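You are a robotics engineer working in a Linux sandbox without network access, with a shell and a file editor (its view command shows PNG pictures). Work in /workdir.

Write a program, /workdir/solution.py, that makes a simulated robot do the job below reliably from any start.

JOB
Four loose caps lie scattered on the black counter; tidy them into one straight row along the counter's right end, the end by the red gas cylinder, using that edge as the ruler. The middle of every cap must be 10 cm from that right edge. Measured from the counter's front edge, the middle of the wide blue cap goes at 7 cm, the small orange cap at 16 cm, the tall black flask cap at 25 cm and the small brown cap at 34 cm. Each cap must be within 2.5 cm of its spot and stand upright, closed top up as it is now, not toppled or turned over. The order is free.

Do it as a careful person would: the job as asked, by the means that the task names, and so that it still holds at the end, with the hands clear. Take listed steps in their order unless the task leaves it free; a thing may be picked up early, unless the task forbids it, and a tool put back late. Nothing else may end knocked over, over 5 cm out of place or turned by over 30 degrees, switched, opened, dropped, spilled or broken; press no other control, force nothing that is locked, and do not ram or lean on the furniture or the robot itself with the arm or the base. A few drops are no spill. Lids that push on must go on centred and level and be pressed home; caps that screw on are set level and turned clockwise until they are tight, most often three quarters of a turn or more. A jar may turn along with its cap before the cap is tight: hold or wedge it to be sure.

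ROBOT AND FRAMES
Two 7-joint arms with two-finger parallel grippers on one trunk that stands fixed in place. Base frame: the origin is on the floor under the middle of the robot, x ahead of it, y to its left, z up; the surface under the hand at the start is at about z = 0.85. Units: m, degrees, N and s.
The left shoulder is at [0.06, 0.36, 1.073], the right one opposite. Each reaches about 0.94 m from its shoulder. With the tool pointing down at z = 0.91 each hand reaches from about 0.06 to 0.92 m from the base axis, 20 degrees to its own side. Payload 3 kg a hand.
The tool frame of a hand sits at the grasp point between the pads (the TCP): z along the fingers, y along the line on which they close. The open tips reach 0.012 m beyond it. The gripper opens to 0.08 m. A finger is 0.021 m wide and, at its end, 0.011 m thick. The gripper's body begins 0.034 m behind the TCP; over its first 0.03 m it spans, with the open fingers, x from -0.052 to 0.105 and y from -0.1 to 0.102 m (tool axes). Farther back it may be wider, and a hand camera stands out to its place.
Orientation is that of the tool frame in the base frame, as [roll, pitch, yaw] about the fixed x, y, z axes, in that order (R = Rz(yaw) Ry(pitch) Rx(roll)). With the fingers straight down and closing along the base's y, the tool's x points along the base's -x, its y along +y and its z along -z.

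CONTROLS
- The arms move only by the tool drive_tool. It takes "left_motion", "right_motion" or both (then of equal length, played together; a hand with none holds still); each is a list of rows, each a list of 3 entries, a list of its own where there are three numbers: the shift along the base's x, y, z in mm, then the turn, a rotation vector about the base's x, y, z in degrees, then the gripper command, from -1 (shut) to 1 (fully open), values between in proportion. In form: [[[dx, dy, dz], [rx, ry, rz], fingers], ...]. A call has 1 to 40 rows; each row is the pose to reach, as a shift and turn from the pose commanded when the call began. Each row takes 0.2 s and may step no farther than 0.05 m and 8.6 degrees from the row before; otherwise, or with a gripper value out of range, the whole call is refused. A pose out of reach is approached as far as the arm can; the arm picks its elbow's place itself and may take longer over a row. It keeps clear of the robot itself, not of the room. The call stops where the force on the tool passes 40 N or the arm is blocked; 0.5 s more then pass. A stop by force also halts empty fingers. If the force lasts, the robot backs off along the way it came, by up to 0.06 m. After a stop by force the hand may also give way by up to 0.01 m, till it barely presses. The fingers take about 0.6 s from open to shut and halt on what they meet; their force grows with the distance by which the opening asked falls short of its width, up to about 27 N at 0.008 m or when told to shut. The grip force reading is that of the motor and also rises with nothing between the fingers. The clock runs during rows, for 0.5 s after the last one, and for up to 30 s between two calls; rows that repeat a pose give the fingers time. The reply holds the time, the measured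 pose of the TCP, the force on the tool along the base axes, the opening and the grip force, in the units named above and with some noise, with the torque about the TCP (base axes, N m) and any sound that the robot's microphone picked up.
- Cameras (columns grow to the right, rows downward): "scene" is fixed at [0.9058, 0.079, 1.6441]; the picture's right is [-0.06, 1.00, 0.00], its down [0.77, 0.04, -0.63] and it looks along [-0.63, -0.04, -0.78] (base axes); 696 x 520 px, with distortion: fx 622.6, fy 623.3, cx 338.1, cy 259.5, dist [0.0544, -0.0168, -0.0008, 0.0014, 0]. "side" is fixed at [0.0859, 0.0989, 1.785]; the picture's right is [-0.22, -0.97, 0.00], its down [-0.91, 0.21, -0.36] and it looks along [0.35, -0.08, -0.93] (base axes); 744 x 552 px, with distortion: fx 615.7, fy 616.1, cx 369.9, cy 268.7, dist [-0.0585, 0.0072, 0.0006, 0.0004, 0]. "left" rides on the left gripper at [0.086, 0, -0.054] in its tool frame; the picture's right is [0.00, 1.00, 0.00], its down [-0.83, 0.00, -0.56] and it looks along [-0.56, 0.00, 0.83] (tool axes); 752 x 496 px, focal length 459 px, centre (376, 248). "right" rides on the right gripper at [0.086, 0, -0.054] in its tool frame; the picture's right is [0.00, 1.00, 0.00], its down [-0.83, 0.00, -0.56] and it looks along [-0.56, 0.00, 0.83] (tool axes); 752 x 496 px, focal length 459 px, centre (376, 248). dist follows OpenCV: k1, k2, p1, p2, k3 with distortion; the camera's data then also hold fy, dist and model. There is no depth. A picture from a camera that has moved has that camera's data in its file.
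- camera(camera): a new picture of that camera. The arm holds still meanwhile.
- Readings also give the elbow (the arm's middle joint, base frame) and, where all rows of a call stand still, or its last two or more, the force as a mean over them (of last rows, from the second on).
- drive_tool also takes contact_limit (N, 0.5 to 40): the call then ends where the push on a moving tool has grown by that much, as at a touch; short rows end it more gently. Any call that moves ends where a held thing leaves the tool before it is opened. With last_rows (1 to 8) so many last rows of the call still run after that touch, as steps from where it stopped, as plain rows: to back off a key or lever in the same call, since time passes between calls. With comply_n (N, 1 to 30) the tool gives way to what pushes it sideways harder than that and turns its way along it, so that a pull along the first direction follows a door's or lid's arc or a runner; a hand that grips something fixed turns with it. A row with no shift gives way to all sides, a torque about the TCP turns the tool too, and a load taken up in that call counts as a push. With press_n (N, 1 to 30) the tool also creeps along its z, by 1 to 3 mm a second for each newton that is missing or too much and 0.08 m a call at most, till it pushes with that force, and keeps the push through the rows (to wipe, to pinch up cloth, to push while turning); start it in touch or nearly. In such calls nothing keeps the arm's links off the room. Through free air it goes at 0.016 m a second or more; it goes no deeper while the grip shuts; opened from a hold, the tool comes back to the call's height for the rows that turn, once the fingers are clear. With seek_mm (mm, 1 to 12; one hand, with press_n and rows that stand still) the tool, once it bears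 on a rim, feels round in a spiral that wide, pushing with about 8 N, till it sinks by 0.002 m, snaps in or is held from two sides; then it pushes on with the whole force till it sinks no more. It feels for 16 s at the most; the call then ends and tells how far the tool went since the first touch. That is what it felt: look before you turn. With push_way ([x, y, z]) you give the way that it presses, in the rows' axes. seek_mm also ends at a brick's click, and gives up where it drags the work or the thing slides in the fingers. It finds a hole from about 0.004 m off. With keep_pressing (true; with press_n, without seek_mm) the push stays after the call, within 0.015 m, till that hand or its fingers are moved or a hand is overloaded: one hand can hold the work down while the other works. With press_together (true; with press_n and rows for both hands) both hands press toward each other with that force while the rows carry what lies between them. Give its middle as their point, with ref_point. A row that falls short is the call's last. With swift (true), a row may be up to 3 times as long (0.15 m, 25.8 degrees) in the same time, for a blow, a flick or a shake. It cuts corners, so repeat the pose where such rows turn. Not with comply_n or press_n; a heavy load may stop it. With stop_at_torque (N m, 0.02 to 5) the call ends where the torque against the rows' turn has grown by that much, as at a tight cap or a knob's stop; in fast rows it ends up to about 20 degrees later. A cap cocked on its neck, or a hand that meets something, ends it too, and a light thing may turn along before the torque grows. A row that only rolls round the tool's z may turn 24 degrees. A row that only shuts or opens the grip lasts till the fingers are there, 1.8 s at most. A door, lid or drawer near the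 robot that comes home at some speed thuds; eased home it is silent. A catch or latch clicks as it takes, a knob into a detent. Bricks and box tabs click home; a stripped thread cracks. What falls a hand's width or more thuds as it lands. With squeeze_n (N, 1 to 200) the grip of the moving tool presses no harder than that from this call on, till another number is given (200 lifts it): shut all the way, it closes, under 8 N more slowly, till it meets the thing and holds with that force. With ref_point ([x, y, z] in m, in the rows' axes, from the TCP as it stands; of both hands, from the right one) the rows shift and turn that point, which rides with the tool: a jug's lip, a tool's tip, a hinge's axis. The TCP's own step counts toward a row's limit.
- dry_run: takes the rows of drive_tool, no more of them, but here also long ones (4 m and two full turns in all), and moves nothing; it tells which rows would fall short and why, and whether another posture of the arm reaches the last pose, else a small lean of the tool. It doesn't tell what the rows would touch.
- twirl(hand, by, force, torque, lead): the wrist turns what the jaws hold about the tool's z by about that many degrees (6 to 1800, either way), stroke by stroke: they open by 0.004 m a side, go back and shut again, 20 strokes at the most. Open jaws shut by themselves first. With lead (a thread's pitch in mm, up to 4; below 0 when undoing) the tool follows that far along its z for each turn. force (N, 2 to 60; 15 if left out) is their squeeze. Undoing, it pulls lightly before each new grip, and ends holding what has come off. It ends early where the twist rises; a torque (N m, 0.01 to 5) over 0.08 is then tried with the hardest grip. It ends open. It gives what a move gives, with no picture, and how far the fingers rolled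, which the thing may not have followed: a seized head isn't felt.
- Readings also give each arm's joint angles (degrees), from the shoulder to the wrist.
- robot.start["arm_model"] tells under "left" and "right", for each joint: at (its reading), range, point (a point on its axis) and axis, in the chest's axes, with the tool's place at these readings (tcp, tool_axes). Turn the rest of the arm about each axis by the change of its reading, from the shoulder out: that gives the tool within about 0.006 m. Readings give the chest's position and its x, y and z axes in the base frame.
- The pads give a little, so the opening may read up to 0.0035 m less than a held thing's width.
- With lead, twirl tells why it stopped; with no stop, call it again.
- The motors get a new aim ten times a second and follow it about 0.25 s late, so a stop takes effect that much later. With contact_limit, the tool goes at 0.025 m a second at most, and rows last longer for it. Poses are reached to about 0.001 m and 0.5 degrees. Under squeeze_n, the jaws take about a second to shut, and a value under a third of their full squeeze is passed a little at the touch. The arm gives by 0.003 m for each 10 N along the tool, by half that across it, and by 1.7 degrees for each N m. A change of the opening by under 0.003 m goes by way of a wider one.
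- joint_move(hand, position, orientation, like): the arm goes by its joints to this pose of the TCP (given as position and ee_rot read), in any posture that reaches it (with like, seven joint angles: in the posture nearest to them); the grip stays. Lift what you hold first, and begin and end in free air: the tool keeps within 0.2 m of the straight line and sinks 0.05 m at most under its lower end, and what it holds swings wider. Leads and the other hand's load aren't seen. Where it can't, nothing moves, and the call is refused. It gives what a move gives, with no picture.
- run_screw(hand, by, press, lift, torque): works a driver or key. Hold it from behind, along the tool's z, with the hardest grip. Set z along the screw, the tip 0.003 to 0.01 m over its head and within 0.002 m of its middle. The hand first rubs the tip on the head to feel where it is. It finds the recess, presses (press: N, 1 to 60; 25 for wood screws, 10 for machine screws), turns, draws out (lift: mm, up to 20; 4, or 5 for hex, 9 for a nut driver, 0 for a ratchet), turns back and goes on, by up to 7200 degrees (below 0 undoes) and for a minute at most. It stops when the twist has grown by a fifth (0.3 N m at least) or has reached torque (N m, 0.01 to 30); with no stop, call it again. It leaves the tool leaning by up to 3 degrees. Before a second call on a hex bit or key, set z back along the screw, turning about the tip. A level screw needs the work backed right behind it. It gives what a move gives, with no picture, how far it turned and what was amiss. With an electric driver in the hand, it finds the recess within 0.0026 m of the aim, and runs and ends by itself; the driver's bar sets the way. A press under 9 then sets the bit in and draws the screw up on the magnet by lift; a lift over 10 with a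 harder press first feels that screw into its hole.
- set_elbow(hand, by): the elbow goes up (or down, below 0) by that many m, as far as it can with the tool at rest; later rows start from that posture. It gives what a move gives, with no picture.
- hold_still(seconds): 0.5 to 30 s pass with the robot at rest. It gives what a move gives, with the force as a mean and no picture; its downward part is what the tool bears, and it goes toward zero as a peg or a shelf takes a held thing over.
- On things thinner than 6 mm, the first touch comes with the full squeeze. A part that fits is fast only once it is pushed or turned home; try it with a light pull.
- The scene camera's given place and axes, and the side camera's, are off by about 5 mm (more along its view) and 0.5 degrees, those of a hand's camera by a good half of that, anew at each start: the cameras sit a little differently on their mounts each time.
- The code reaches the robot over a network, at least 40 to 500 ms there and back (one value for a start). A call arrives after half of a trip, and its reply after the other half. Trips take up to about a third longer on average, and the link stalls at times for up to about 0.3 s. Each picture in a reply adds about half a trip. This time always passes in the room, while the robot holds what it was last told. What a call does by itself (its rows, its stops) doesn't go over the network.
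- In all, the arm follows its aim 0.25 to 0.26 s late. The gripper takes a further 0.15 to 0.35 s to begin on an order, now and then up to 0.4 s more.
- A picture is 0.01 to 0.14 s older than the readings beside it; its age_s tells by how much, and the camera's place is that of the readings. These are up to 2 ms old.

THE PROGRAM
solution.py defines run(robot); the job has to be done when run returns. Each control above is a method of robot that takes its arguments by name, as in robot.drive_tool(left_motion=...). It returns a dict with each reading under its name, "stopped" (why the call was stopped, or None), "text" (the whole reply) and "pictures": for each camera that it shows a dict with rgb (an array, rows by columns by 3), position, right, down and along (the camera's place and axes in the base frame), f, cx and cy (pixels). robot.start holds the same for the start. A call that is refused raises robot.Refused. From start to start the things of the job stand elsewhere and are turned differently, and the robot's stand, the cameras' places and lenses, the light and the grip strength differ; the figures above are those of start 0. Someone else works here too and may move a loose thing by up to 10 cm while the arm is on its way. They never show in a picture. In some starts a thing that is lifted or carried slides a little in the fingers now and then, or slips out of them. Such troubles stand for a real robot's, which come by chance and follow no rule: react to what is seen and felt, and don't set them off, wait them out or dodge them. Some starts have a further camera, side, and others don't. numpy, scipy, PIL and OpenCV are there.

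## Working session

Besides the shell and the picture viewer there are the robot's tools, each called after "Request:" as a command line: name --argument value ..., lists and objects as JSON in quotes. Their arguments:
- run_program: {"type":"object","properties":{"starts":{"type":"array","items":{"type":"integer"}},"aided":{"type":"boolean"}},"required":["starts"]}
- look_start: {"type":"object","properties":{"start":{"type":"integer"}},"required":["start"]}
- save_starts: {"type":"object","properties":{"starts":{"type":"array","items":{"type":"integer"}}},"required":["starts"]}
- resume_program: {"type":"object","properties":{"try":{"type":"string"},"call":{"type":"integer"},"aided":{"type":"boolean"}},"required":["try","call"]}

Start 0 reads:
time_s: 0.0
left_position: [0.5292, 0.305, 1.1289]
left_ee_rot: [-180.0, 0.0, 180.0]
left_force: [-0.2, 0.1, 0.1]
left_torque: [0.02, -0.03, 0.02]
left_grip_width: 0.0799
left_gripper_force: 0.0
left_joint angles: [1.8, -15.2, 4.5, 126.7, 1.3, 68.5, 5.6]
left_elbow: [0.0531, 0.3528, 1.4019]
right_position: [0.6744, -0.1313, 1.0974]
right_ee_rot: [-180.0, 0.0, -180.0]
right_force: [0.4, 0.0, -1.0]
right_torque: [0.0, -0.05, -0.01]
right_grip_width: 0.0802
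right_gripper_force: 0.0
right_joint angles: [16.7, 18.3, 4.3, 90.1, -1.4, 71.6, 21.3]
right_elbow: [0.2285, -0.2993, 1.3474]
chest position: [-0.0001, 0.0001, 1.0728]
chest axes: [[1.0, -0.0002, 0.0], [0.0002, 1.0, 0.0], [0.0, 0.0, 1.0]]
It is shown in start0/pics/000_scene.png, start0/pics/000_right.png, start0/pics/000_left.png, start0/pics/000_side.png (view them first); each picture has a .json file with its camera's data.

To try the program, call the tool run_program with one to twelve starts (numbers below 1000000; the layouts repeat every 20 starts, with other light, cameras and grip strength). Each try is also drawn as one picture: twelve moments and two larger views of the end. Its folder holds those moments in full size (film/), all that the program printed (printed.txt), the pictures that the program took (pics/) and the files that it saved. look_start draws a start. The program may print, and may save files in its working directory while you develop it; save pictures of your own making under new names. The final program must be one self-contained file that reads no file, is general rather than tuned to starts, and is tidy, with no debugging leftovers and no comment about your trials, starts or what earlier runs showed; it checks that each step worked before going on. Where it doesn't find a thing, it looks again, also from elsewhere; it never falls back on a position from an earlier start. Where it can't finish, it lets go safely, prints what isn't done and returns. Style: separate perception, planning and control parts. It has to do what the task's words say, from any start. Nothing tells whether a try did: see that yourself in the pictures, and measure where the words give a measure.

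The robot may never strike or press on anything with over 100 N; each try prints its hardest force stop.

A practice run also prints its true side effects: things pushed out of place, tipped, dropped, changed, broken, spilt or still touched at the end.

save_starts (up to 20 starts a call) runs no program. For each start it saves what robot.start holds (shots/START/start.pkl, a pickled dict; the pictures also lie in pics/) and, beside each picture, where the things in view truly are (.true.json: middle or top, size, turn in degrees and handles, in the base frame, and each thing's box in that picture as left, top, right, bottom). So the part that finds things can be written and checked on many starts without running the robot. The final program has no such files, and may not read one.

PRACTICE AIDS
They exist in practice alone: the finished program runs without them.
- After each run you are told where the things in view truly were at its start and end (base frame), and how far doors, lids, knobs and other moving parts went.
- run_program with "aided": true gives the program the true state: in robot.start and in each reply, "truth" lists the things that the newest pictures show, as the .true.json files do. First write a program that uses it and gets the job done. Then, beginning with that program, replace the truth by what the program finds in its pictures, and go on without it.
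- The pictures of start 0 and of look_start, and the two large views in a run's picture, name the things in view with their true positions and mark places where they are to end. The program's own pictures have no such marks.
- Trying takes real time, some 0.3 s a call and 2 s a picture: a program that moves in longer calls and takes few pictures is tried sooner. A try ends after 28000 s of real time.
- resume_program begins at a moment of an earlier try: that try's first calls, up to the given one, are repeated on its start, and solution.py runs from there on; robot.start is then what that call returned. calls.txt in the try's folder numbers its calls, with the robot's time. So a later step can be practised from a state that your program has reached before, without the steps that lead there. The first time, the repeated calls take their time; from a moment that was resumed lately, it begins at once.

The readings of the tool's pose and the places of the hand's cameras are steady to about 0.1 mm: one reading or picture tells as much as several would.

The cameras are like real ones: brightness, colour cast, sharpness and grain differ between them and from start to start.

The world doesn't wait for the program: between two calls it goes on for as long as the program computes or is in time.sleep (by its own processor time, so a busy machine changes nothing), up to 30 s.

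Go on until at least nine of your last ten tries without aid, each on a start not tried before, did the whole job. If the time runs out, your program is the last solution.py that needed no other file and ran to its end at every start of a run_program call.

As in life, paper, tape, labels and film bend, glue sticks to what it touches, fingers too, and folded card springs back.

```bash
cd /workdir; ls -laR . | head -60; cat start0/pics/*.json; nproc; free -g; python3 -c "import cv2, scipy, numpy; print(cv2.__version__, scipy.__version__, numpy.__version__)"; pip list 2>/dev/null
```

```text
.:
total 16
drwxr-xr-x  4 agent agent 4096 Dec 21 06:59 .
drwxr-xr-x 22 root  root  4096 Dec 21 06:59 ..
drwxr-xr-x  2 agent agent 4096 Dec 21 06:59 pics
drwxr-xr-x  3 agent agent 4096 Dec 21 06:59 start0

./pics:
total 8
drwxr-xr-x 2 agent agent 4096 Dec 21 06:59 .
drwxr-xr-x 4 agent agent 4096 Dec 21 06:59 ..

./start0:
total 12
drwxr-xr-x 3 agent agent 4096 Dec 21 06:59 .
drwxr-xr-x 4 agent agent 4096 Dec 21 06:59 ..
drwxr-xr-x 2 agent agent 4096 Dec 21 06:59 pics

./start0/pics:
total 1832
drwxr-xr-x 2 agent agent   4096 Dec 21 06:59 .
drwxr-xr-x 3 agent agent   4096 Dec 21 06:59 ..
-rw-r--r-- 1 agent agent    195 Jan  1  1970 000_left.json
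-rw-r--r-- 1 agent agent 448936 Jan  1  1970 000_left.png
-rw-r--r-- 1 agent agent    193 Jan  1  1970 000_right.json
-rw-r--r-- 1 agent agent 430124 Jan  1  1970 000_right.png
-rw-r--r-- 1 agent agent    276 Jan  1  1970 000_scene.json
-rw-r--r-- 1 agent agent 449243 Jan  1  1970 000_scene.png
-rw-r--r-- 1 agent agent    275 Jan  1  1970 000_side.json
-rw-r--r-- 1 agent agent 512323 Jan  1  1970 000_side.png
{"position": [0.4454, 0.3054, 1.1834], "right": [0.0002, 1.0, 0.0003], "down": [0.8273, -0.0003, 0.5618], "along": [0.5618, 0.0001, -0.8273], "f": 459.3, "cx": 376.0, "cy": 248.0, "age_s": 0.036}{"position": [0.5891, -0.1312, 1.1511], "right": [-0.0003, 1.0, 0.0004], "down": [0.8273, 0.0, 0.5617], "along": [0.5617, 0.0006, -0.8273], "f": 459.3, "cx": 376.0, "cy": 248.0, "age_s": 0.023}{"position": [0.9058, 0.079, 1.6441], "right": [-0.0578, 0.9983, 0.0], "down": [0.7746, 0.0448, -0.6308], "along": [-0.6298, -0.0364, -0.7759], "f": 622.6, "cx": 338.1, "cy": 259.5, "fy": 623.3, "dist": [0.0544, -0.0168, -0.0008, 0.0014, 0], "model": "radial", "age_s": 0.029}{"position": [0.0859, 0.0989, 1.785], "right": [-0.2233, -0.9747, 0.0], "down": [-0.9109, 0.2087, -0.356], "along": [0.3471, -0.0795, -0.9345], "f": 615.7, "cx": 369.9, "cy": 268.7, "fy": 616.1, "dist": [-0.0585, 0.0072, 0.0006, 0.0004, 0], "model": "radial", "age_s": 0.043}2
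               total        used        free      shared  buff/cache   available
Mem:               3           0           3           0           0           3
Swap:              0           0           0
4.12.0 1.16.1 2.3.5
```

View /workdir/start0/pics/000_scene.png

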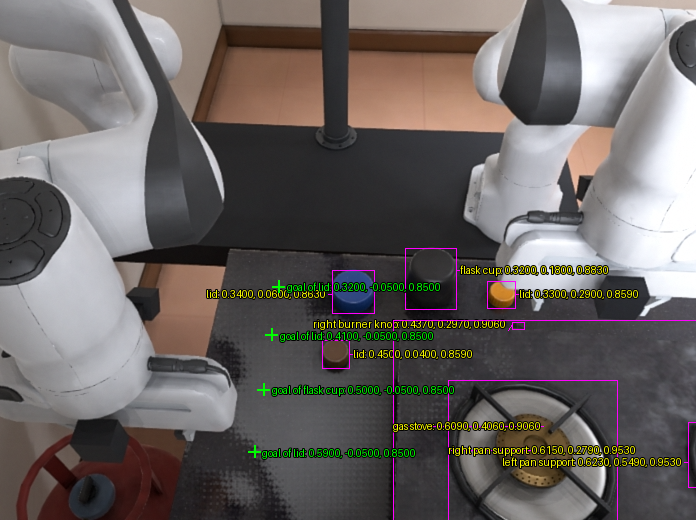

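View /workdir/start0/pics/000_side.png

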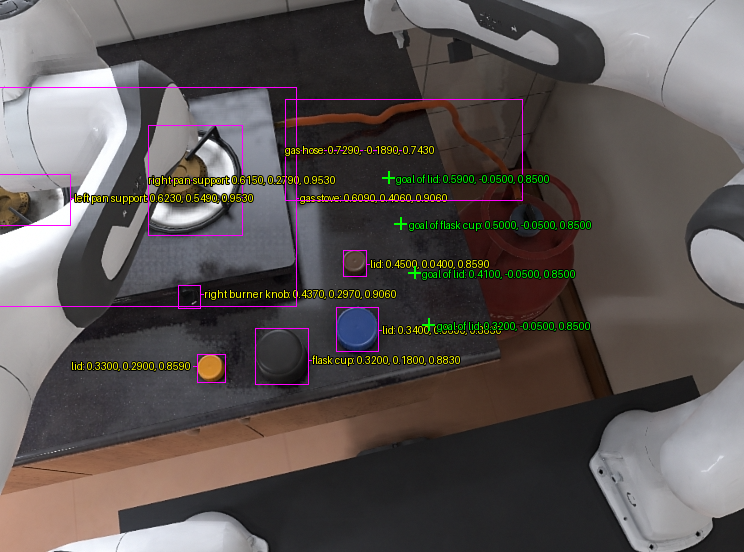

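View /workdir/start0/pics/000_right.png

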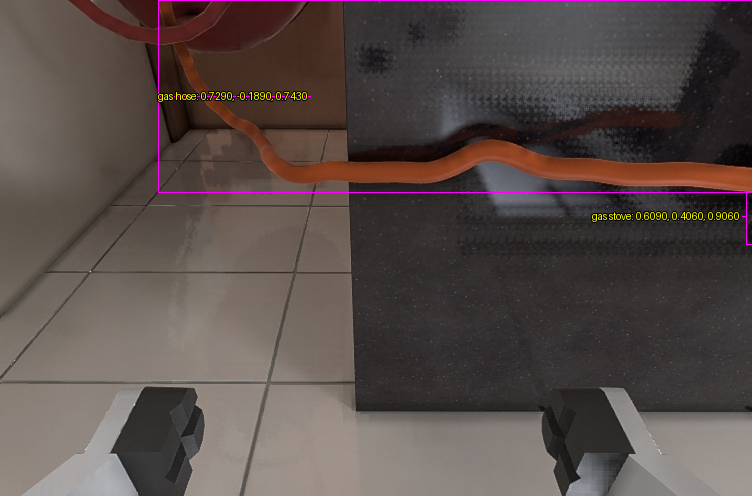

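View /workdir/start0/pics/000_left.png

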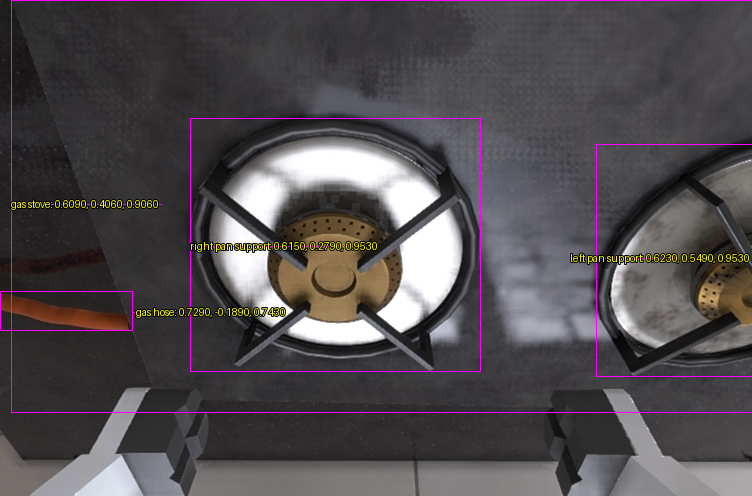

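Request:
save_starts --starts '[0,1,2,3,4,5,6,7,8,9,10,11,12,13,14,15,16,17,18,19]'

```text
shots/0: start.pkl, pics/000_scene.true.json, pics/000_right.true.json, pics/000_left.true.json, pics/000_side.true.json
shots/1: start.pkl, pics/000_scene.true.json, pics/000_right.true.json, pics/000_left.true.json, pics/000_side.true.json
shots/2: start.pkl, pics/000_scene.true.json, pics/000_right.true.json, pics/000_left.true.json, pics/000_side.true.json
shots/3: start.pkl, pics/000_scene.true.json, pics/000_right.true.json, pics/000_left.true.json, pics/000_side.true.json
shots/4: start.pkl, pics/000_scene.true.json, pics/000_right.true.json, pics/000_left.true.json, pics/000_side.true.json
shots/5: start.pkl, pics/000_scene.true.json, pics/000_right.true.json, pics/000_left.true.json, pics/000_side.true.json
shots/6: start.pkl, pics/000_scene.true.json, pics/000_right.true.json, pics/000_left.true.json, pics/000_side.true.json
shots/7: start.pkl, pics/000_scene.true.json, pics/000_right.true.json, pics/000_left.true.json, pics/000_side.true.json
shots/8: start.pkl, pics/000_scene.true.json, pics/000_right.true.json, pics/000_left.true.json, pics/000_side.true.json
shots/9: start.pkl, pics/000_scene.true.json, pics/000_right.true.json, pics/000_left.true.json, pics/000_side.true.json
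shots/10: start.pkl, pics/000_scene.true.json, pics/000_right.true.json, pics/000_left.true.json, pics/000_side.true.json
shots/11: start.pkl, pics/000_scene.true.json, pics/000_right.true.json, pics/000_left.true.json, pics/000_side.true.json
shots/12: start.pkl, pics/000_scene.true.json, pics/000_right.true.json, pics/000_left.true.json, pics/000_side.true.json
shots/13: start.pkl, pics/000_scene.true.json, pics/000_right.true.json, pics/000_left.true.json, pics/000_side.true.json
shots/14: start.pkl, pics/000_scene.true.json, pics/000_right.true.json, pics/000_left.true.json, pics/000_side.true.json
shots/15: start.pkl, pics/000_scene.true.json, pics/000_right.true.json, pics/000_left.true.json, pics/000_side.true.json
shots/16: start.pkl, pics/000_scene.true.json, pics/000_right.true.json, pics/000_left.true.json, pics/000_side.true.json
shots/17: start.pkl, pics/000_scene.true.json, pics/000_right.true.json, pics/000_left.true.json, pics/000_side.true.json
shots/18: start.pkl, pics/000_scene.true.json, pics/000_right.true.json, pics/000_left.true.json, pics/000_side.true.json
shots/19: start.pkl, pics/000_scene.true.json, pics/000_right.true.json, pics/000_left.true.json, pics/000_side.true.json
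```

```bash
cd /workdir; ls shots/0 shots/0/pics; cat shots/0/pics/000_scene.true.json; echo; python3 -c "
import pickle
s=pickle.load(open('shots/0/start.pkl','rb'))
for k,v in s.items():
    if k=='pictures':
        for c,p in v.items(): print(c,{a:(b if a!='rgb' else (b.shape,b.dtype)) for a,b in p.items()})
    else: print(repr(k),v)
"
```

```text
shots/0:
pics
start.pkl

shots/0/pics:
000_left.json
000_left.png
000_left.true.json
000_right.json
000_right.png
000_right.true.json
000_scene.json
000_scene.png
000_scene.true.json
000_side.json
000_side.png
000_side.true.json
{"time_s": 0.0, "things": [{"name": "lid", "centre": [0.45, 0.04, 0.859], "size": [0.039, 0.039, 0.018], "yaw": -90.0, "tilt": 0, "foot_top_z": [0.85, 0.868], "box": [322, 340, 349, 368]}, {"name": "right counter end", "top": [0.45, -0.02, 0.85], "size": [0.22, 0.32], "yaw": -90.0}, {"name": "flask cup", "centre": [0.32, 0.18, 0.883], "size": [0.074, 0.072, 0.066], "yaw": -90.0, "tilt": 0, "foot_top_z": [0.85, 0.916], "box": [405, 248, 456, 309]}, {"name": "lid", "centre": [0.33, 0.29, 0.859], "size": [0.039, 0.039, 0.018], "yaw": -90.0, "tilt": 0, "foot_top_z": [0.85, 0.868], "box": [487, 281, 515, 308]}, {"name": "lid", "centre": [0.34, 0.06, 0.863], "size": [0.066, 0.065, 0.026], "yaw": -90.0, "tilt": 0, "foot_top_z": [0.85, 0.876], "box": [332, 270, 374, 313]}, {"name": "right pan support", "centre": [0.615, 0.279, 0.953], "size": [0.19, 0.19, 0.04], "yaw": -92.0, "tilt": 0, "foot_top_z": [0.933, 0.973], "box": [448, 380, 617, 526]}, {"name": "right burner knob", "centre": [0.437, 0.297, 0.906], "handles": [[0.427, 0.297, 0.906]], "moves": "turns", "axis": [-1.0, 0.03, 0.0], "pivot": [0.447, 0.296, 0.906], "now": 0.0, "shut_open": [0.0, 165.0], "box": [512, 322, 524, 329]}, {"name": "gas stove",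 "centre": [0.609, 0.406, 0.906], "size": [0.598, 0.33, 0.112], "yaw": -92.0, "tilt": 0, "foot_top_z": [0.85, 0.962], "box": [393, 320, 699, 527]}, {"name": "left pan support", "centre": [0.623, 0.549, 0.953], "size": [0.19, 0.19, 0.04], "yaw": -92.0, "tilt": 0, "foot_top_z": [0.933, 0.973], "box": [688, 422, 698, 487]}, {"name": "gas hose", "centre": [0.729, -0.189, 0.743], "corners": [[0.705, 0.103, 0.905], [0.705, 0.103, 0.905], [0.635, -0.37, 0.56], [0.762, -0.338, 0.566]], "top_z": 0.906}]}
'stopped' None
'text' time_s: 0.0
left_position: [0.5292, 0.305, 1.1289]
left_ee_rot: [-180.0, 0.0, 180.0]
left_force: [-0.2, 0.1, 0.1]
left_torque: [0.02, -0.03, 0.02]
left_grip_width: 0.0799
left_gripper_force: 0.0
left_joint angles: [1.8, -15.2, 4.5, 126.7, 1.3, 68.5, 5.6]
left_elbow: [0.0531, 0.3528, 1.4019]
right_position: [0.6744, -0.1313, 1.0974]
right_ee_rot: [-180.0, 0.0, -180.0]
right_force: [0.4, 0.0, -1.0]
right_torque: [0.0, -0.05, -0.01]
right_grip_width: 0.0802
right_gripper_force: 0.0
right_joint angles: [16.7, 18.3, 4.3, 90.1, -1.4, 71.6, 21.3]
right_elbow: [0.2285, -0.2993, 1.3474]
chest position: [-0.0001, 0.0001, 1.0728]
chest axes: [[1.0, -0.0002, 0.0], [0.0002, 1.0, 0.0], [0.0, 0.0, 1.0]]
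'time_s' 0.0
'left_position' [0.5292, 0.305, 1.1289]
'left_ee_rot' [-180.0, 0.0, 180.0]
'left_force' [-0.2, 0.1, 0.1]
'left_torque' [0.02, -0.03, 0.02]
'left_grip_width' 0.0799
'left_gripper_force' 0.0
'left_joint angles' [1.8, -15.2, 4.5, 126.7, 1.3, 68.5, 5.6]
'left_elbow' [0.0531, 0.3528, 1.4019]
'right_position' [0.6744, -0.1313, 1.0974]
'right_ee_rot' [-180.0, 0.0, -180.0]
'right_force' [0.4, 0.0, -1.0]
'right_torque' [0.0, -0.05, -0.01]
'right_grip_width' 0.0802
'right_gripper_force' 0.0
'right_joint angles' [16.7, 18.3, 4.3, 90.1, -1.4, 71.6, 21.3]
'right_elbow' [0.2285, -0.2993, 1.3474]
'chest position' [-0.0001, 0.0001, 1.0728]
'chest axes' [[1.0, -0.0002, 0.0], [0.0002, 1.0, 0.0], [0.0, 0.0, 1.0]]
scene {'position': array([0.9058, 0.079 , 1.6441]), 'right': array([-0.0578,  0.9983,  0.    ]), 'down': array([ 0.7746,  0.0448, -0.6308]), 'along': array([-0.6298, -0.0364, -0.7759]), 'f': 622.6, 'cx': 338.1, 'cy': 259.5, 'fy': 623.3, 'dist': array([ 0.0544, -0.0168, -0.0008,  0.0014,  0.    ]), 'model': 'radial', 'age_s': 0.029, 'rgb': ((520, 696, 3), dtype('uint8'))}
right {'position': array([ 0.5891, -0.1312,  1.1511]), 'right': array([-3.e-04,  1.e+00,  4.e-04]), 'down': array([0.8273, 0.    , 0.5617]), 'along': array([ 5.617e-01,  6.000e-04, -8.273e-01]), 'f': 459.3, 'cx': 376.0, 'cy': 248.0, 'age_s': 0.023, 'rgb': ((496, 752, 3), dtype('uint8'))}
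left {'position': array([0.4454, 0.3054, 1.1834]), 'right': array([2.e-04, 1.e+00, 3.e-04]), 'down': array([ 8.273e-01, -3.000e-04,  5.618e-01]), 'along': array([ 5.618e-01,  1.000e-04, -8.273e-01]), 'f': 459.3, 'cx': 376.0, 'cy': 248.0, 'age_s': 0.036, 'rgb': ((496, 752, 3), dtype('uint8'))}
side {'position': array([0.0859, 0.0989, 1.785 ]), 'right': array([-0.2233, -0.9747,  0.    ]), 'down': array([-0.9109,  0.2087, -0.356 ]), 'along': array([ 0.3471, -0.0795, -0.9345]), 'f': 615.7, 'cx': 369.9, 'cy': 268.7, 'fy': 616.1, 'dist': array([-0.0585,  0.0072,  0.0006,  0.0004,  0.    ]), 'model': 'radial', 'age_s': 0.043, 'rgb': ((552, 744, 3), dtype('uint8'))}
'arm_model' {'left': {'at': [1.78, -15.25, 4.45, 126.65, 1.26, 68.55, 5.61], 'range': [[-164.0, 164.0], [-99.0, 99.0], [-164.0, 164.0], [6.0, 174.0], [-164.0, 164.0], [-33.0, 179.0], [-209.0, 119.0]], 'point': [[0.06, 0.36, 0.0], [0.06, 0.36, 0.0], [-0.0231, 0.3626, 0.3049], [0.056, 0.3537, 0.3265], [0.4416, 0.314, 0.2629], [0.4416, 0.314, 0.2629], [0.5292, 0.3053, 0.1559]], 'axis': [[0.0, 0.0, -1.0], [0.0311, 0.9995, 0.0], [0.2629, -0.0082, -0.9648], [0.1059, 0.9942, 0.0204], [-0.9263, 0.0911, 0.3656], [0.0979, 0.9952, -0.0001], [-0.0001, 0.0001, 1.0]], 'slides': [False, False, False, False, False, False, False], 'tcp': [0.5292, 0.3053, 0.0559], 'tool_axes': [[-1.0, 0.0002, -0.0001], [0.0002, 1.0, -0.0001], [0.0001, -0.0001, -1.0]]}, 'right': {'at': [16.73, 18.3, 4.34, 90.12, -1.43, 71.64, 21.3], 'range': [[-164.0, 164.0], [-99.0, 99.0], [-164.0, 164.0], [6.0, 174.0], [-164.0, 164.0], [-33.0, 179.0], [-209.0, 119.0]], 'point': [[0.06, -0.36, 0.0], [0.06, -0.36, 0.0], [0.155, -0.3314, 0.3], [0.228, -0.303, 0.2742], [0.5925, -0.1631, 0.2315], [0.5925, -0.1631, 0.2315], [0.6745, -0.1311, 0.1245]], 'axis': [[0.0, 0.0, 1.0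], [-0.2878, 0.9577, 0.0], [0.3007, 0.0904, 0.9494], [-0.3558, 0.9343, 0.0238], [0.8842, 0.3448, -0.315], [-0.3633, 0.9317, 0.0], [0.0, 0.0, -1.0]], 'slides': [False, False, False, False, False, False, False], 'tcp': [0.6745, -0.1311, 0.0245], 'tool_axes': [[-1.0, 0.0, 0.0], [0.0, 1.0, 0.0], [0.0, 0.0, -1.0]]}}
```

```bash
cd /workdir; python3 -c "
import pickle,json,glob,cv2,numpy as np
ims=[];sd=[]
for i in range(20):
    s=pickle.load(open(f'shots/{i}/start.pkl','rb'))
    print(i,list(s['pictures']),s['left_position'],s['right_position'],s['right_ee_rot'],s['chest position'], s['pictures']['scene']['position'])
    seen={}
    for f in sorted(glob.glob(f'shots/{i}/pics/*.true.json')):
        t=json.load(open(f))
        t=t if isinstance(t,list) else t.get('things',t)
        for o in t:
            d={k:v for k,v in o.items() if k!='box'}
            seen[json.dumps(d)]=1
    for k in seen: 
        if 'lid' in k or 'cup' in k or 'gas stove' in k: print('    ',k)
    im=s['pictures']['scene']['rgb'][:,:,::-1].copy(); im=cv2.resize(im,(696,520)); cv2.putText(im,str(i),(10,30),0,1,(0,255,255),2); ims.append(im)
    if 'side' in s['pictures']:
        im=s['pictures']['side']['rgb'][:,:,::-1].copy(); im=cv2.resize(im,(696,520)); cv2.putText(im,str(i),(10,30),0,1,(0,255,255),2); sd.append(im)
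for j in range(0,20,6):
    x=ims[j:j+6]; x+= [np.zeros_like(x[0])]*(6-len(x))
    cv2.imwrite(f'/tmp/sc{j}.png',np.vstack([np.hstack(x[:3]),np.hstack(x[3:])]))
print(len(sd))
"
```

```text
0 ['scene', 'right', 'left', 'side'] [0.5292, 0.305, 1.1289] [0.6744, -0.1313, 1.0974] [-180.0, 0.0, -180.0] [-0.0001, 0.0001, 1.0728] [0.9058 0.079  1.6441]
     {"name": "lid", "centre": [0.45, 0.04, 0.859], "size": [0.039, 0.039, 0.018], "yaw": -90.0, "tilt": 0, "foot_top_z": [0.85, 0.868]}
     {"name": "flask cup", "centre": [0.32, 0.18, 0.883], "size": [0.074, 0.072, 0.066], "yaw": -90.0, "tilt": 0, "foot_top_z": [0.85, 0.916]}
     {"name": "lid", "centre": [0.33, 0.29, 0.859], "size": [0.039, 0.039, 0.018], "yaw": -90.0, "tilt": 0, "foot_top_z": [0.85, 0.868]}
     {"name": "lid", "centre": [0.34, 0.06, 0.863], "size": [0.066, 0.065, 0.026], "yaw": -90.0, "tilt": 0, "foot_top_z": [0.85, 0.876]}
     {"name": "gas stove", "centre": [0.609, 0.406, 0.906], "size": [0.598, 0.33, 0.112], "yaw": -92.0, "tilt": 0, "foot_top_z": [0.85, 0.962]}
1 ['scene', 'right', 'left', 'side'] [0.4991, 0.3222, 1.0856] [0.6401, -0.2315, 1.065] [-180.0, 0.0, -180.0] [-0.0001, 0.0, 1.0731] [ 0.8406 -0.1317  1.6738]
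     {"name": "lid", "centre": [0.5, 0.04, 0.859], "size": [0.039, 0.039, 0.018], "yaw": -90.0, "tilt": 0, "foot_top_z": [0.85, 0.868]}
     {"name": "flask cup", "centre": [0.37, 0.18, 0.883], "size": [0.074, 0.072, 0.066], "yaw": -90.0, "tilt": 0, "foot_top_z": [0.85, 0.916]}
     {"name": "lid", "centre": [0.38, 0.29, 0.859], "size": [0.039, 0.039, 0.018], "yaw": -90.0, "tilt": 0, "foot_top_z": [0.85, 0.868]}
     {"name": "lid", "centre": [0.39, 0.06, 0.863], "size": [0.066, 0.065, 0.026], "yaw": -90.0, "tilt": 0, "foot_top_z": [0.85, 0.876]}
     {"name": "gas stove", "centre": [0.659, 0.406, 0.906], "size": [0.598, 0.33, 0.112], "yaw": -92.0, "tilt": 0, "foot_top_z": [0.85, 0.962]}
2 ['scene', 'right', 'left', 'side'] [0.6471, 0.23, 1.0701] [0.5539, -0.1807, 1.1479] [180.0, 0.0, 180.0] [0.0001, 0.0001, 1.073] [9.2640e-01 1.1000e-03 1.6368e+00]
     {"name": "lid", "centre": [0.5, -0.01, 0.859], "size": [0.039, 0.039, 0.018], "yaw": -90.0, "tilt": 0, "foot_top_z": [0.85, 0.868]}
     {"name": "flask cup", "centre": [0.37, 0.13, 0.883], "size": [0.074, 0.072, 0.066], "yaw": -90.0, "tilt": 0, "foot_top_z": [0.85, 0.916]}
     {"name": "lid", "centre": [0.38, 0.24, 0.859], "size": [0.039, 0.039, 0.018], "yaw": -90.0, "tilt": 0, "foot_top_z": [0.85, 0.868]}
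     {"name": "lid", "centre": [0.39, 0.01, 0.863], "size": [0.066, 0.065, 0.026], "yaw": -90.0, "tilt": 0, "foot_top_z": [0.85, 0.876]}
     {"name": "gas stove", "centre": [0.659, 0.356, 0.906], "size": [0.598, 0.33, 0.112], "yaw": -92.0, "tilt": 0, "foot_top_z": [0.85, 0.962]}
3 ['scene', 'right', 'left', 'side'] [0.6084, 0.1849, 1.0899] [0.5149, -0.2367, 1.0767] [180.0, 0.0, -180.0] [-0.0001, 0.0001, 1.0727] [0.2772 0.6333 1.5176]
     {"name": "lid", "centre": [0.5, -0.01, 0.859], "size": [0.039, 0.039, 0.018], "yaw": -90.0, "tilt": 0, "foot_top_z": [0.85, 0.868]}
     {"name": "flask cup", "centre": [0.37, 0.13, 0.883], "size": [0.074, 0.072, 0.066], "yaw": -90.0, "tilt": 0, "foot_top_z": [0.85, 0.916]}
     {"name": "lid", "centre": [0.38, 0.24, 0.859], "size": [0.039, 0.039, 0.018], "yaw": -90.0, "tilt": 0, "foot_top_z": [0.85, 0.868]}
     {"name": "lid", "centre": [0.39, 0.01, 0.863], "size": [0.066, 0.065, 0.026], "yaw": -90.0, "tilt": 0, "foot_top_z": [0.85, 0.876]}
     {"name": "gas stove", "centre": [0.659, 0.356, 0.906], "size": [0.598, 0.33, 0.112], "yaw": -92.0, "tilt": 0, "foot_top_z": [0.85, 0.962]}
4 ['scene', 'right', 'left', 'side'] [0.5555, 0.224, 1.113] [0.5871, -0.2928, 1.1429] [180.0, 0.0, -180.0] [-0.0002, 0.0002, 1.0731] [ 1.0081 -0.0105  1.5909]
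     {"name": "lid", "centre": [0.55, -0.06, 0.859], "size": [0.039, 0.039, 0.018], "yaw": -90.0, "tilt": 0, "foot_top_z": [0.85, 0.868]}
     {"name": "flask cup", "centre": [0.42, 0.08, 0.883], "size": [0.074, 0.072, 0.066], "yaw": -90.0, "tilt": 0, "foot_top_z": [0.85, 0.916]}
     {"name": "lid", "centre": [0.43, 0.19, 0.859], "size": [0.039, 0.039, 0.018], "yaw": -90.0, "tilt": 0, "foot_top_z": [0.85, 0.868]}
     {"name": "lid", "centre": [0.44, -0.04, 0.863], "size": [0.066, 0.065, 0.026], "yaw": -90.0, "tilt": 0, "foot_top_z": [0.85, 0.876]}
     {"name": "gas stove", "centre": [0.709, 0.305, 0.906], "size": [0.598, 0.33, 0.112], "yaw": -92.0, "tilt": 0, "foot_top_z": [0.85, 0.962]}
5 ['scene', 'right', 'left', 'side'] [0.5239, 0.2653, 1.0526] [0.6324, -0.2971, 1.1031] [-180.0, 0.0, -180.0] [-0.0001, 0.0001, 1.073] [ 0.9197 -0.1478  1.6341]
     {"name": "lid", "centre": [0.55, -0.01, 0.859], "size": [0.039, 0.039, 0.018], "yaw": -90.0, "tilt": 0, "foot_top_z": [0.85, 0.868]}
     {"name": "flask cup", "centre": [0.42, 0.13, 0.883], "size": [0.074, 0.072, 0.066], "yaw": -90.0, "tilt": 0, "foot_top_z": [0.85, 0.916]}
     {"name": "lid", "centre": [0.43, 0.24, 0.859], "size": [0.039, 0.039, 0.018], "yaw": -90.0, "tilt": 0, "foot_top_z": [0.85, 0.868]}
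     {"name": "lid", "centre": [0.44, 0.01, 0.863], "size": [0.066, 0.065, 0.026], "yaw": -90.0, "tilt": 0, "foot_top_z": [0.85, 0.876]}
     {"name": "gas stove", "centre": [0.709, 0.355, 0.906], "size": [0.598, 0.33, 0.112], "yaw": -92.0, "tilt": 0, "foot_top_z": [0.85, 0.962]}
6 ['scene', 'right', 'left', 'side'] [0.6065, 0.316, 1.1592] [0.5737, -0.3171, 1.1102] [180.0, 0.0, -180.0] [0.0001, 0.0001, 1.073] [0.9698 0.4139 1.4864]
     {"name": "lid", "centre": [0.5, -0.01, 0.859], "size": [0.039, 0.039, 0.018], "yaw": -90.0, "tilt": 0, "foot_top_z": [0.85, 0.868]}
     {"name": "flask cup", "centre": [0.37, 0.13, 0.883], "size": [0.074, 0.072, 0.066], "yaw": -90.0, "tilt": 0, "foot_top_z": [0.85, 0.916]}
     {"name": "lid", "centre": [0.38, 0.24, 0.859], "size": [0.039, 0.039, 0.018], "yaw": -90.0, "tilt": 0, "foot_top_z": [0.85, 0.868]}
     {"name": "lid", "centre": [0.39, 0.01, 0.863], "size": [0.066, 0.065, 0.026], "yaw": -90.0, "tilt": 0, "foot_top_z": [0.85, 0.876]}
     {"name": "gas stove", "centre": [0.659, 0.356, 0.906], "size": [0.598, 0.33, 0.112], "yaw": -92.0, "tilt": 0, "foot_top_z": [0.85, 0.962]}
7 ['scene', 'right', 'left', 'side'] [0.5347, 0.3602, 1.1443] [0.5112, -0.1648, 1.1386] [-180.0, 0.0, 180.0] [-0.0002, -0.0001, 1.073] [0.976  0.4559 1.4785]
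     {"name": "lid", "centre": [0.5, 0.04, 0.859], "size": [0.039, 0.039, 0.018], "yaw": -90.0, "tilt": 0, "foot_top_z": [0.85, 0.868]}
     {"name": "flask cup", "centre": [0.37, 0.18, 0.883], "size": [0.074, 0.072, 0.066], "yaw": -90.0, "tilt": 0, "foot_top_z": [0.85, 0.916]}
     {"name": "lid", "centre": [0.38, 0.29, 0.859], "size": [0.039, 0.039, 0.018], "yaw": -90.0, "tilt": 0, "foot_top_z": [0.85, 0.868]}
     {"name": "lid", "centre": [0.39, 0.06, 0.863], "size": [0.066, 0.065, 0.026], "yaw": -90.0, "tilt": 0, "foot_top_z": [0.85, 0.876]}
     {"name": "gas stove", "centre": [0.659, 0.406, 0.906], "size": [0.598, 0.33, 0.112], "yaw": -92.0, "tilt": 0, "foot_top_z": [0.85, 0.962]}
8 ['scene', 'right', 'left', 'side'] [0.4855, 0.2604, 1.1118] [0.6745, -0.1851, 1.1565] [180.0, 0.0, -180.0] [0.0001, -0.0001, 1.073] [0.9958 0.1616 1.5984]
     {"name": "lid", "centre": [0.5, 0.04, 0.859], "size": [0.039, 0.039, 0.018], "yaw": -90.0, "tilt": 0, "foot_top_z": [0.85, 0.868]}
     {"name": "flask cup", "centre": [0.37, 0.18, 0.883], "size": [0.074, 0.072, 0.066], "yaw": -90.0, "tilt": 0, "foot_top_z": [0.85, 0.916]}
     {"name": "lid", "centre": [0.38, 0.29, 0.859], "size": [0.039, 0.039, 0.018], "yaw": -90.0, "tilt": 0, "foot_top_z": [0.85, 0.868]}
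     {"name": "lid", "centre": [0.39, 0.06, 0.863], "size": [0.066, 0.065, 0.026], "yaw": -90.0, "tilt": 0, "foot_top_z": [0.85, 0.876]}
     {"name": "gas stove", "centre": [0.659, 0.406, 0.906], "size": [0.598, 0.33, 0.112], "yaw": -92.0, "tilt": 0, "foot_top_z": [0.85, 0.962]}
9 ['scene', 'right', 'left', 'side'] [0.4947, 0.1702, 1.1338] [0.4704, -0.2428, 1.057] [-180.0, 0.0, 180.0] [-0.0002, 0.0001, 1.0728] [0.1355 0.5944 1.4987]
     {"name": "lid", "centre": [0.5, -0.06, 0.859], "size": [0.039, 0.039, 0.018], "yaw": -90.0, "tilt": 0, "foot_top_z": [0.85, 0.868]}
     {"name": "flask cup", "centre": [0.37, 0.08, 0.883], "size": [0.074, 0.072, 0.066], "yaw": -90.0, "tilt": 0, "foot_top_z": [0.85, 0.916]}
     {"name": "lid", "centre": [0.38, 0.19, 0.859], "size": [0.039, 0.039, 0.018], "yaw": -90.0, "tilt": 0, "foot_top_z": [0.85, 0.868]}
     {"name": "lid", "centre": [0.39, -0.04, 0.863], "size": [0.066, 0.065, 0.026], "yaw": -90.0, "tilt": 0, "foot_top_z": [0.85, 0.876]}
     {"name": "gas stove", "centre": [0.659, 0.306, 0.906], "size": [0.598, 0.33, 0.112], "yaw": -92.0, "tilt": 0, "foot_top_z": [0.85, 0.962]}
10 ['scene', 'right', 'left', 'side'] [0.5534, 0.1577, 1.0662] [0.5578, -0.3313, 1.1334] [-180.0, 0.0, -180.0] [0.0001, 0.0002, 1.073] [1.0654 0.2598 1.3927]
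     {"name": "lid", "centre": [0.55, -0.06, 0.859], "size": [0.039, 0.039, 0.018], "yaw": -90.0, "tilt": 0, "foot_top_z": [0.85, 0.868]}
     {"name": "flask cup", "centre": [0.42, 0.08, 0.883], "size": [0.074, 0.072, 0.066], "yaw": -90.0, "tilt": 0, "foot_top_z": [0.85, 0.916]}
     {"name": "lid", "centre": [0.43, 0.19, 0.859], "size": [0.039, 0.039, 0.018], "yaw": -90.0, "tilt": 0, "foot_top_z": [0.85, 0.868]}
     {"name": "lid", "centre": [0.44, -0.04, 0.863], "size": [0.066, 0.065, 0.026], "yaw": -90.0, "tilt": 0, "foot_top_z": [0.85, 0.876]}
     {"name": "gas stove", "centre": [0.709, 0.306, 0.906], "size": [0.598, 0.33, 0.112], "yaw": -92.0, "tilt": 0, "foot_top_z": [0.85, 0.962]}
11 ['scene', 'right', 'left', 'side'] [0.6214, 0.1801, 1.1425] [0.434, -0.2871, 1.0969] [-180.0, 0.0, -180.0] [-0.0001, -0.0001, 1.0729] [0.1537 0.9366 1.5706]
     {"name": "lid", "centre": [0.55, -0.06, 0.859], "size": [0.039, 0.039, 0.018], "yaw": -90.0, "tilt": 0, "foot_top_z": [0.85, 0.868]}
     {"name": "flask cup", "centre": [0.42, 0.08, 0.883], "size": [0.074, 0.072, 0.066], "yaw": -90.0, "tilt": 0, "foot_top_z": [0.85, 0.916]}
     {"name": "lid", "centre": [0.43, 0.19, 0.859], "size": [0.039, 0.039, 0.018], "yaw": -90.0, "tilt": 0, "foot_top_z": [0.85, 0.868]}
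     {"name": "lid", "centre": [0.44, -0.04, 0.863], "size": [0.066, 0.065, 0.026], "yaw": -90.0, "tilt": 0, "foot_top_z": [0.85, 0.876]}
     {"name": "gas stove", "centre": [0.709, 0.305, 0.906], "size": [0.598, 0.33, 0.112], "yaw": -92.0, "tilt": 0, "foot_top_z": [0.85, 0.962]}
12 ['scene', 'right', 'left', 'side'] [0.5531, 0.2449, 1.1425] [0.5789, -0.2732, 1.0539] [-180.0, 0.0, -180.0] [-0.0001, -0.0001, 1.0731] [ 0.8745 -0.0825  1.6071]
     {"name": "lid", "centre": [0.45, -0.01, 0.859], "size": [0.039, 0.039, 0.018], "yaw": -90.0, "tilt": 0, "foot_top_z": [0.85, 0.868]}
     {"name": "flask cup", "centre": [0.32, 0.13, 0.883], "size": [0.074, 0.072, 0.066], "yaw": -90.0, "tilt": 0, "foot_top_z": [0.85, 0.916]}
     {"name": "lid", "centre": [0.33, 0.24, 0.859], "size": [0.039, 0.039, 0.018], "yaw": -90.0, "tilt": 0, "foot_top_z": [0.85, 0.868]}
     {"name": "lid", "centre": [0.34, 0.01, 0.863], "size": [0.066, 0.065, 0.026], "yaw": -90.0, "tilt": 0, "foot_top_z": [0.85, 0.876]}
     {"name": "gas stove", "centre": [0.609, 0.356, 0.906], "size": [0.598, 0.33, 0.112], "yaw": -92.0, "tilt": 0, "foot_top_z": [0.85, 0.962]}
13 ['scene', 'right', 'left', 'side'] [0.5655, 0.2813, 1.0623] [0.6062, -0.3208, 1.1584] [180.0, 0.0, 180.0] [0.0001, 0.0001, 1.0729] [0.0617 0.6271 1.4439]
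     {"name": "lid", "centre": [0.5, -0.01, 0.859], "size": [0.039, 0.039, 0.018], "yaw": -90.0, "tilt": 0, "foot_top_z": [0.85, 0.868]}
     {"name": "flask cup", "centre": [0.37, 0.13, 0.883], "size": [0.074, 0.072, 0.066], "yaw": -90.0, "tilt": 0, "foot_top_z": [0.85, 0.916]}
     {"name": "lid", "centre": [0.38, 0.24, 0.859], "size": [0.039, 0.039, 0.018], "yaw": -90.0, "tilt": 0, "foot_top_z": [0.85, 0.868]}
     {"name": "lid", "centre": [0.39, 0.01, 0.863], "size": [0.066, 0.065, 0.026], "yaw": -90.0, "tilt": 0, "foot_top_z": [0.85, 0.876]}
     {"name": "gas stove", "centre": [0.659, 0.356, 0.906], "size": [0.598, 0.33, 0.112], "yaw": -92.0, "tilt": 0, "foot_top_z": [0.85, 0.962]}
14 ['scene', 'right', 'left', 'side'] [0.5557, 0.2743, 1.1447] [0.5604, -0.1694, 1.0946] [-180.0, 0.0, -180.0] [-0.0001, -0.0002, 1.0732] [0.9332 0.3933 1.5252]
     {"name": "lid", "centre": [0.5, 0.04, 0.859], "size": [0.039, 0.039, 0.018], "yaw": -90.0, "tilt": 0, "foot_top_z": [0.85, 0.868]}
     {"name": "flask cup", "centre": [0.37, 0.18, 0.883], "size": [0.074, 0.072, 0.066], "yaw": -90.0, "tilt": 0, "foot_top_z": [0.85, 0.916]}
     {"name": "lid", "centre": [0.38, 0.29, 0.859], "size": [0.039, 0.039, 0.018], "yaw": -90.0, "tilt": 0, "foot_top_z": [0.85, 0.868]}
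     {"name": "lid", "centre": [0.39, 0.06, 0.863], "size": [0.066, 0.065, 0.026], "yaw": -90.0, "tilt": 0, "foot_top_z": [0.85, 0.876]}
     {"name": "gas stove", "centre": [0.659, 0.406, 0.906], "size": [0.598, 0.33, 0.112], "yaw": -92.0, "tilt": 0, "foot_top_z": [0.85, 0.962]}
15 ['scene', 'right', 'left', 'side'] [0.4801, 0.281, 1.0855] [0.5703, -0.1164, 1.1233] [180.0, 0.0, -180.0] [0.0001, 0.0, 1.0729] [0.9761 0.4007 1.4372]
     {"name": "lid", "centre": [0.45, 0.04, 0.859], "size": [0.039, 0.039, 0.018], "yaw": -90.0, "tilt": 0, "foot_top_z": [0.85, 0.868]}
     {"name": "flask cup", "centre": [0.32, 0.18, 0.883], "size": [0.074, 0.072, 0.066], "yaw": -90.0, "tilt": 0, "foot_top_z": [0.85, 0.916]}
     {"name": "lid", "centre": [0.33, 0.29, 0.859], "size": [0.039, 0.039, 0.018], "yaw": -90.0, "tilt": 0, "foot_top_z": [0.85, 0.868]}
     {"name": "lid", "centre": [0.34, 0.06, 0.863], "size": [0.066, 0.065, 0.026], "yaw": -90.0, "tilt": 0, "foot_top_z": [0.85, 0.876]}
     {"name": "gas stove", "centre": [0.609, 0.406, 0.906], "size": [0.598, 0.33, 0.112], "yaw": -92.0, "tilt": 0, "foot_top_z": [0.85, 0.962]}
16 ['scene', 'right', 'left', 'side'] [0.5145, 0.198, 1.0816] [0.5552, -0.2406, 1.1222] [180.0, 0.0, -180.0] [-0.0, -0.0001, 1.0729] [0.0715 0.6736 1.3885]
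     {"name": "lid", "centre": [0.45, -0.01, 0.859], "size": [0.039, 0.039, 0.018], "yaw": -90.0, "tilt": 0, "foot_top_z": [0.85, 0.868]}
     {"name": "flask cup", "centre": [0.32, 0.13, 0.883], "size": [0.074, 0.072, 0.066], "yaw": -90.0, "tilt": 0, "foot_top_z": [0.85, 0.916]}
     {"name": "lid", "centre": [0.33, 0.24, 0.859], "size": [0.039, 0.039, 0.018], "yaw": -90.0, "tilt": 0, "foot_top_z": [0.85, 0.868]}
     {"name": "lid", "centre": [0.34, 0.01, 0.863], "size": [0.066, 0.065, 0.026], "yaw": -90.0, "tilt": 0, "foot_top_z": [0.85, 0.876]}
     {"name": "gas stove", "centre": [0.609, 0.356, 0.906], "size": [0.598, 0.33, 0.112], "yaw": -92.0, "tilt": 0, "foot_top_z": [0.85, 0.962]}
17 ['scene', 'right', 'left', 'side'] [0.5806, 0.1377, 1.1076] [0.5206, -0.2617, 1.1569] [-180.0, 0.0, -180.0] [-0.0002, -0.0001, 1.0729] [0.3833 0.5861 1.5496]
     {"name": "lid", "centre": [0.45, -0.06, 0.859], "size": [0.039, 0.039, 0.018], "yaw": -90.0, "tilt": 0, "foot_top_z": [0.85, 0.868]}
     {"name": "flask cup", "centre": [0.32, 0.08, 0.883], "size": [0.074, 0.072, 0.066], "yaw": -90.0, "tilt": 0, "foot_top_z": [0.85, 0.916]}
     {"name": "lid", "centre": [0.33, 0.19, 0.859], "size": [0.039, 0.039, 0.018], "yaw": -90.0, "tilt": 0, "foot_top_z": [0.85, 0.868]}
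     {"name": "lid", "centre": [0.34, -0.04, 0.863], "size": [0.066, 0.065, 0.026], "yaw": -90.0, "tilt": 0, "foot_top_z": [0.85, 0.876]}
     {"name": "gas stove", "centre": [0.609, 0.306, 0.906], "size": [0.598, 0.33, 0.112], "yaw": -92.0, "tilt": 0, "foot_top_z": [0.85, 0.962]}
18 ['scene', 'right', 'left', 'side'] [0.55, 0.2436, 1.0737] [0.5806, -0.3013, 1.0832] [-180.0, 0.0, -180.0] [-0.0002, 0.0, 1.073] [1.0598 0.139  1.4818]
     {"name": "lid", "centre": [0.55, -0.01, 0.859], "size": [0.039, 0.039, 0.018], "yaw": -90.0, "tilt": 0, "foot_top_z": [0.85, 0.868]}
     {"name": "flask cup", "centre": [0.42, 0.13, 0.883], "size": [0.074, 0.072, 0.066], "yaw": -90.0, "tilt": 0, "foot_top_z": [0.85, 0.916]}
     {"name": "lid", "centre": [0.43, 0.24, 0.859], "size": [0.039, 0.039, 0.018], "yaw": -90.0, "tilt": 0, "foot_top_z": [0.85, 0.868]}
     {"name": "lid", "centre": [0.44, 0.01, 0.863], "size": [0.066, 0.065, 0.026], "yaw": -90.0, "tilt": 0, "foot_top_z": [0.85, 0.876]}
     {"name": "gas stove", "centre": [0.709, 0.355, 0.906], "size": [0.598, 0.33, 0.112], "yaw": -92.0, "tilt": 0, "foot_top_z": [0.85, 0.962]}
19 ['scene', 'right', 'left', 'side'] [0.4971, 0.2223, 1.1533] [0.5912, -0.1663, 1.055] [-180.0, 0.0, -180.0] [0.0001, 0.0002, 1.073] [0.086  0.6988 1.4634]
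     {"name": "lid", "centre": [0.45, 0.04, 0.859], "size": [0.039, 0.039, 0.018], "yaw": -90.0, "tilt": 0, "foot_top_z": [0.85, 0.868]}
     {"name": "flask cup", "centre": [0.32, 0.18, 0.883], "size": [0.074, 0.072, 0.066], "yaw": -90.0, "tilt": 0, "foot_top_z": [0.85, 0.916]}
     {"name": "lid", "centre": [0.33, 0.29, 0.859], "size": [0.039, 0.039, 0.018], "yaw": -90.0, "tilt": 0, "foot_top_z": [0.85, 0.868]}
     {"name": "lid", "centre": [0.34, 0.06, 0.863], "size": [0.066, 0.065, 0.026], "yaw": -90.0, "tilt": 0, "foot_top_z": [0.85, 0.876]}
     {"name": "gas stove", "centre": [0.609, 0.406, 0.906], "size": [0.598, 0.33, 0.112], "yaw": -92.0, "tilt": 0, "foot_top_z": [0.85, 0.962]}
20
```

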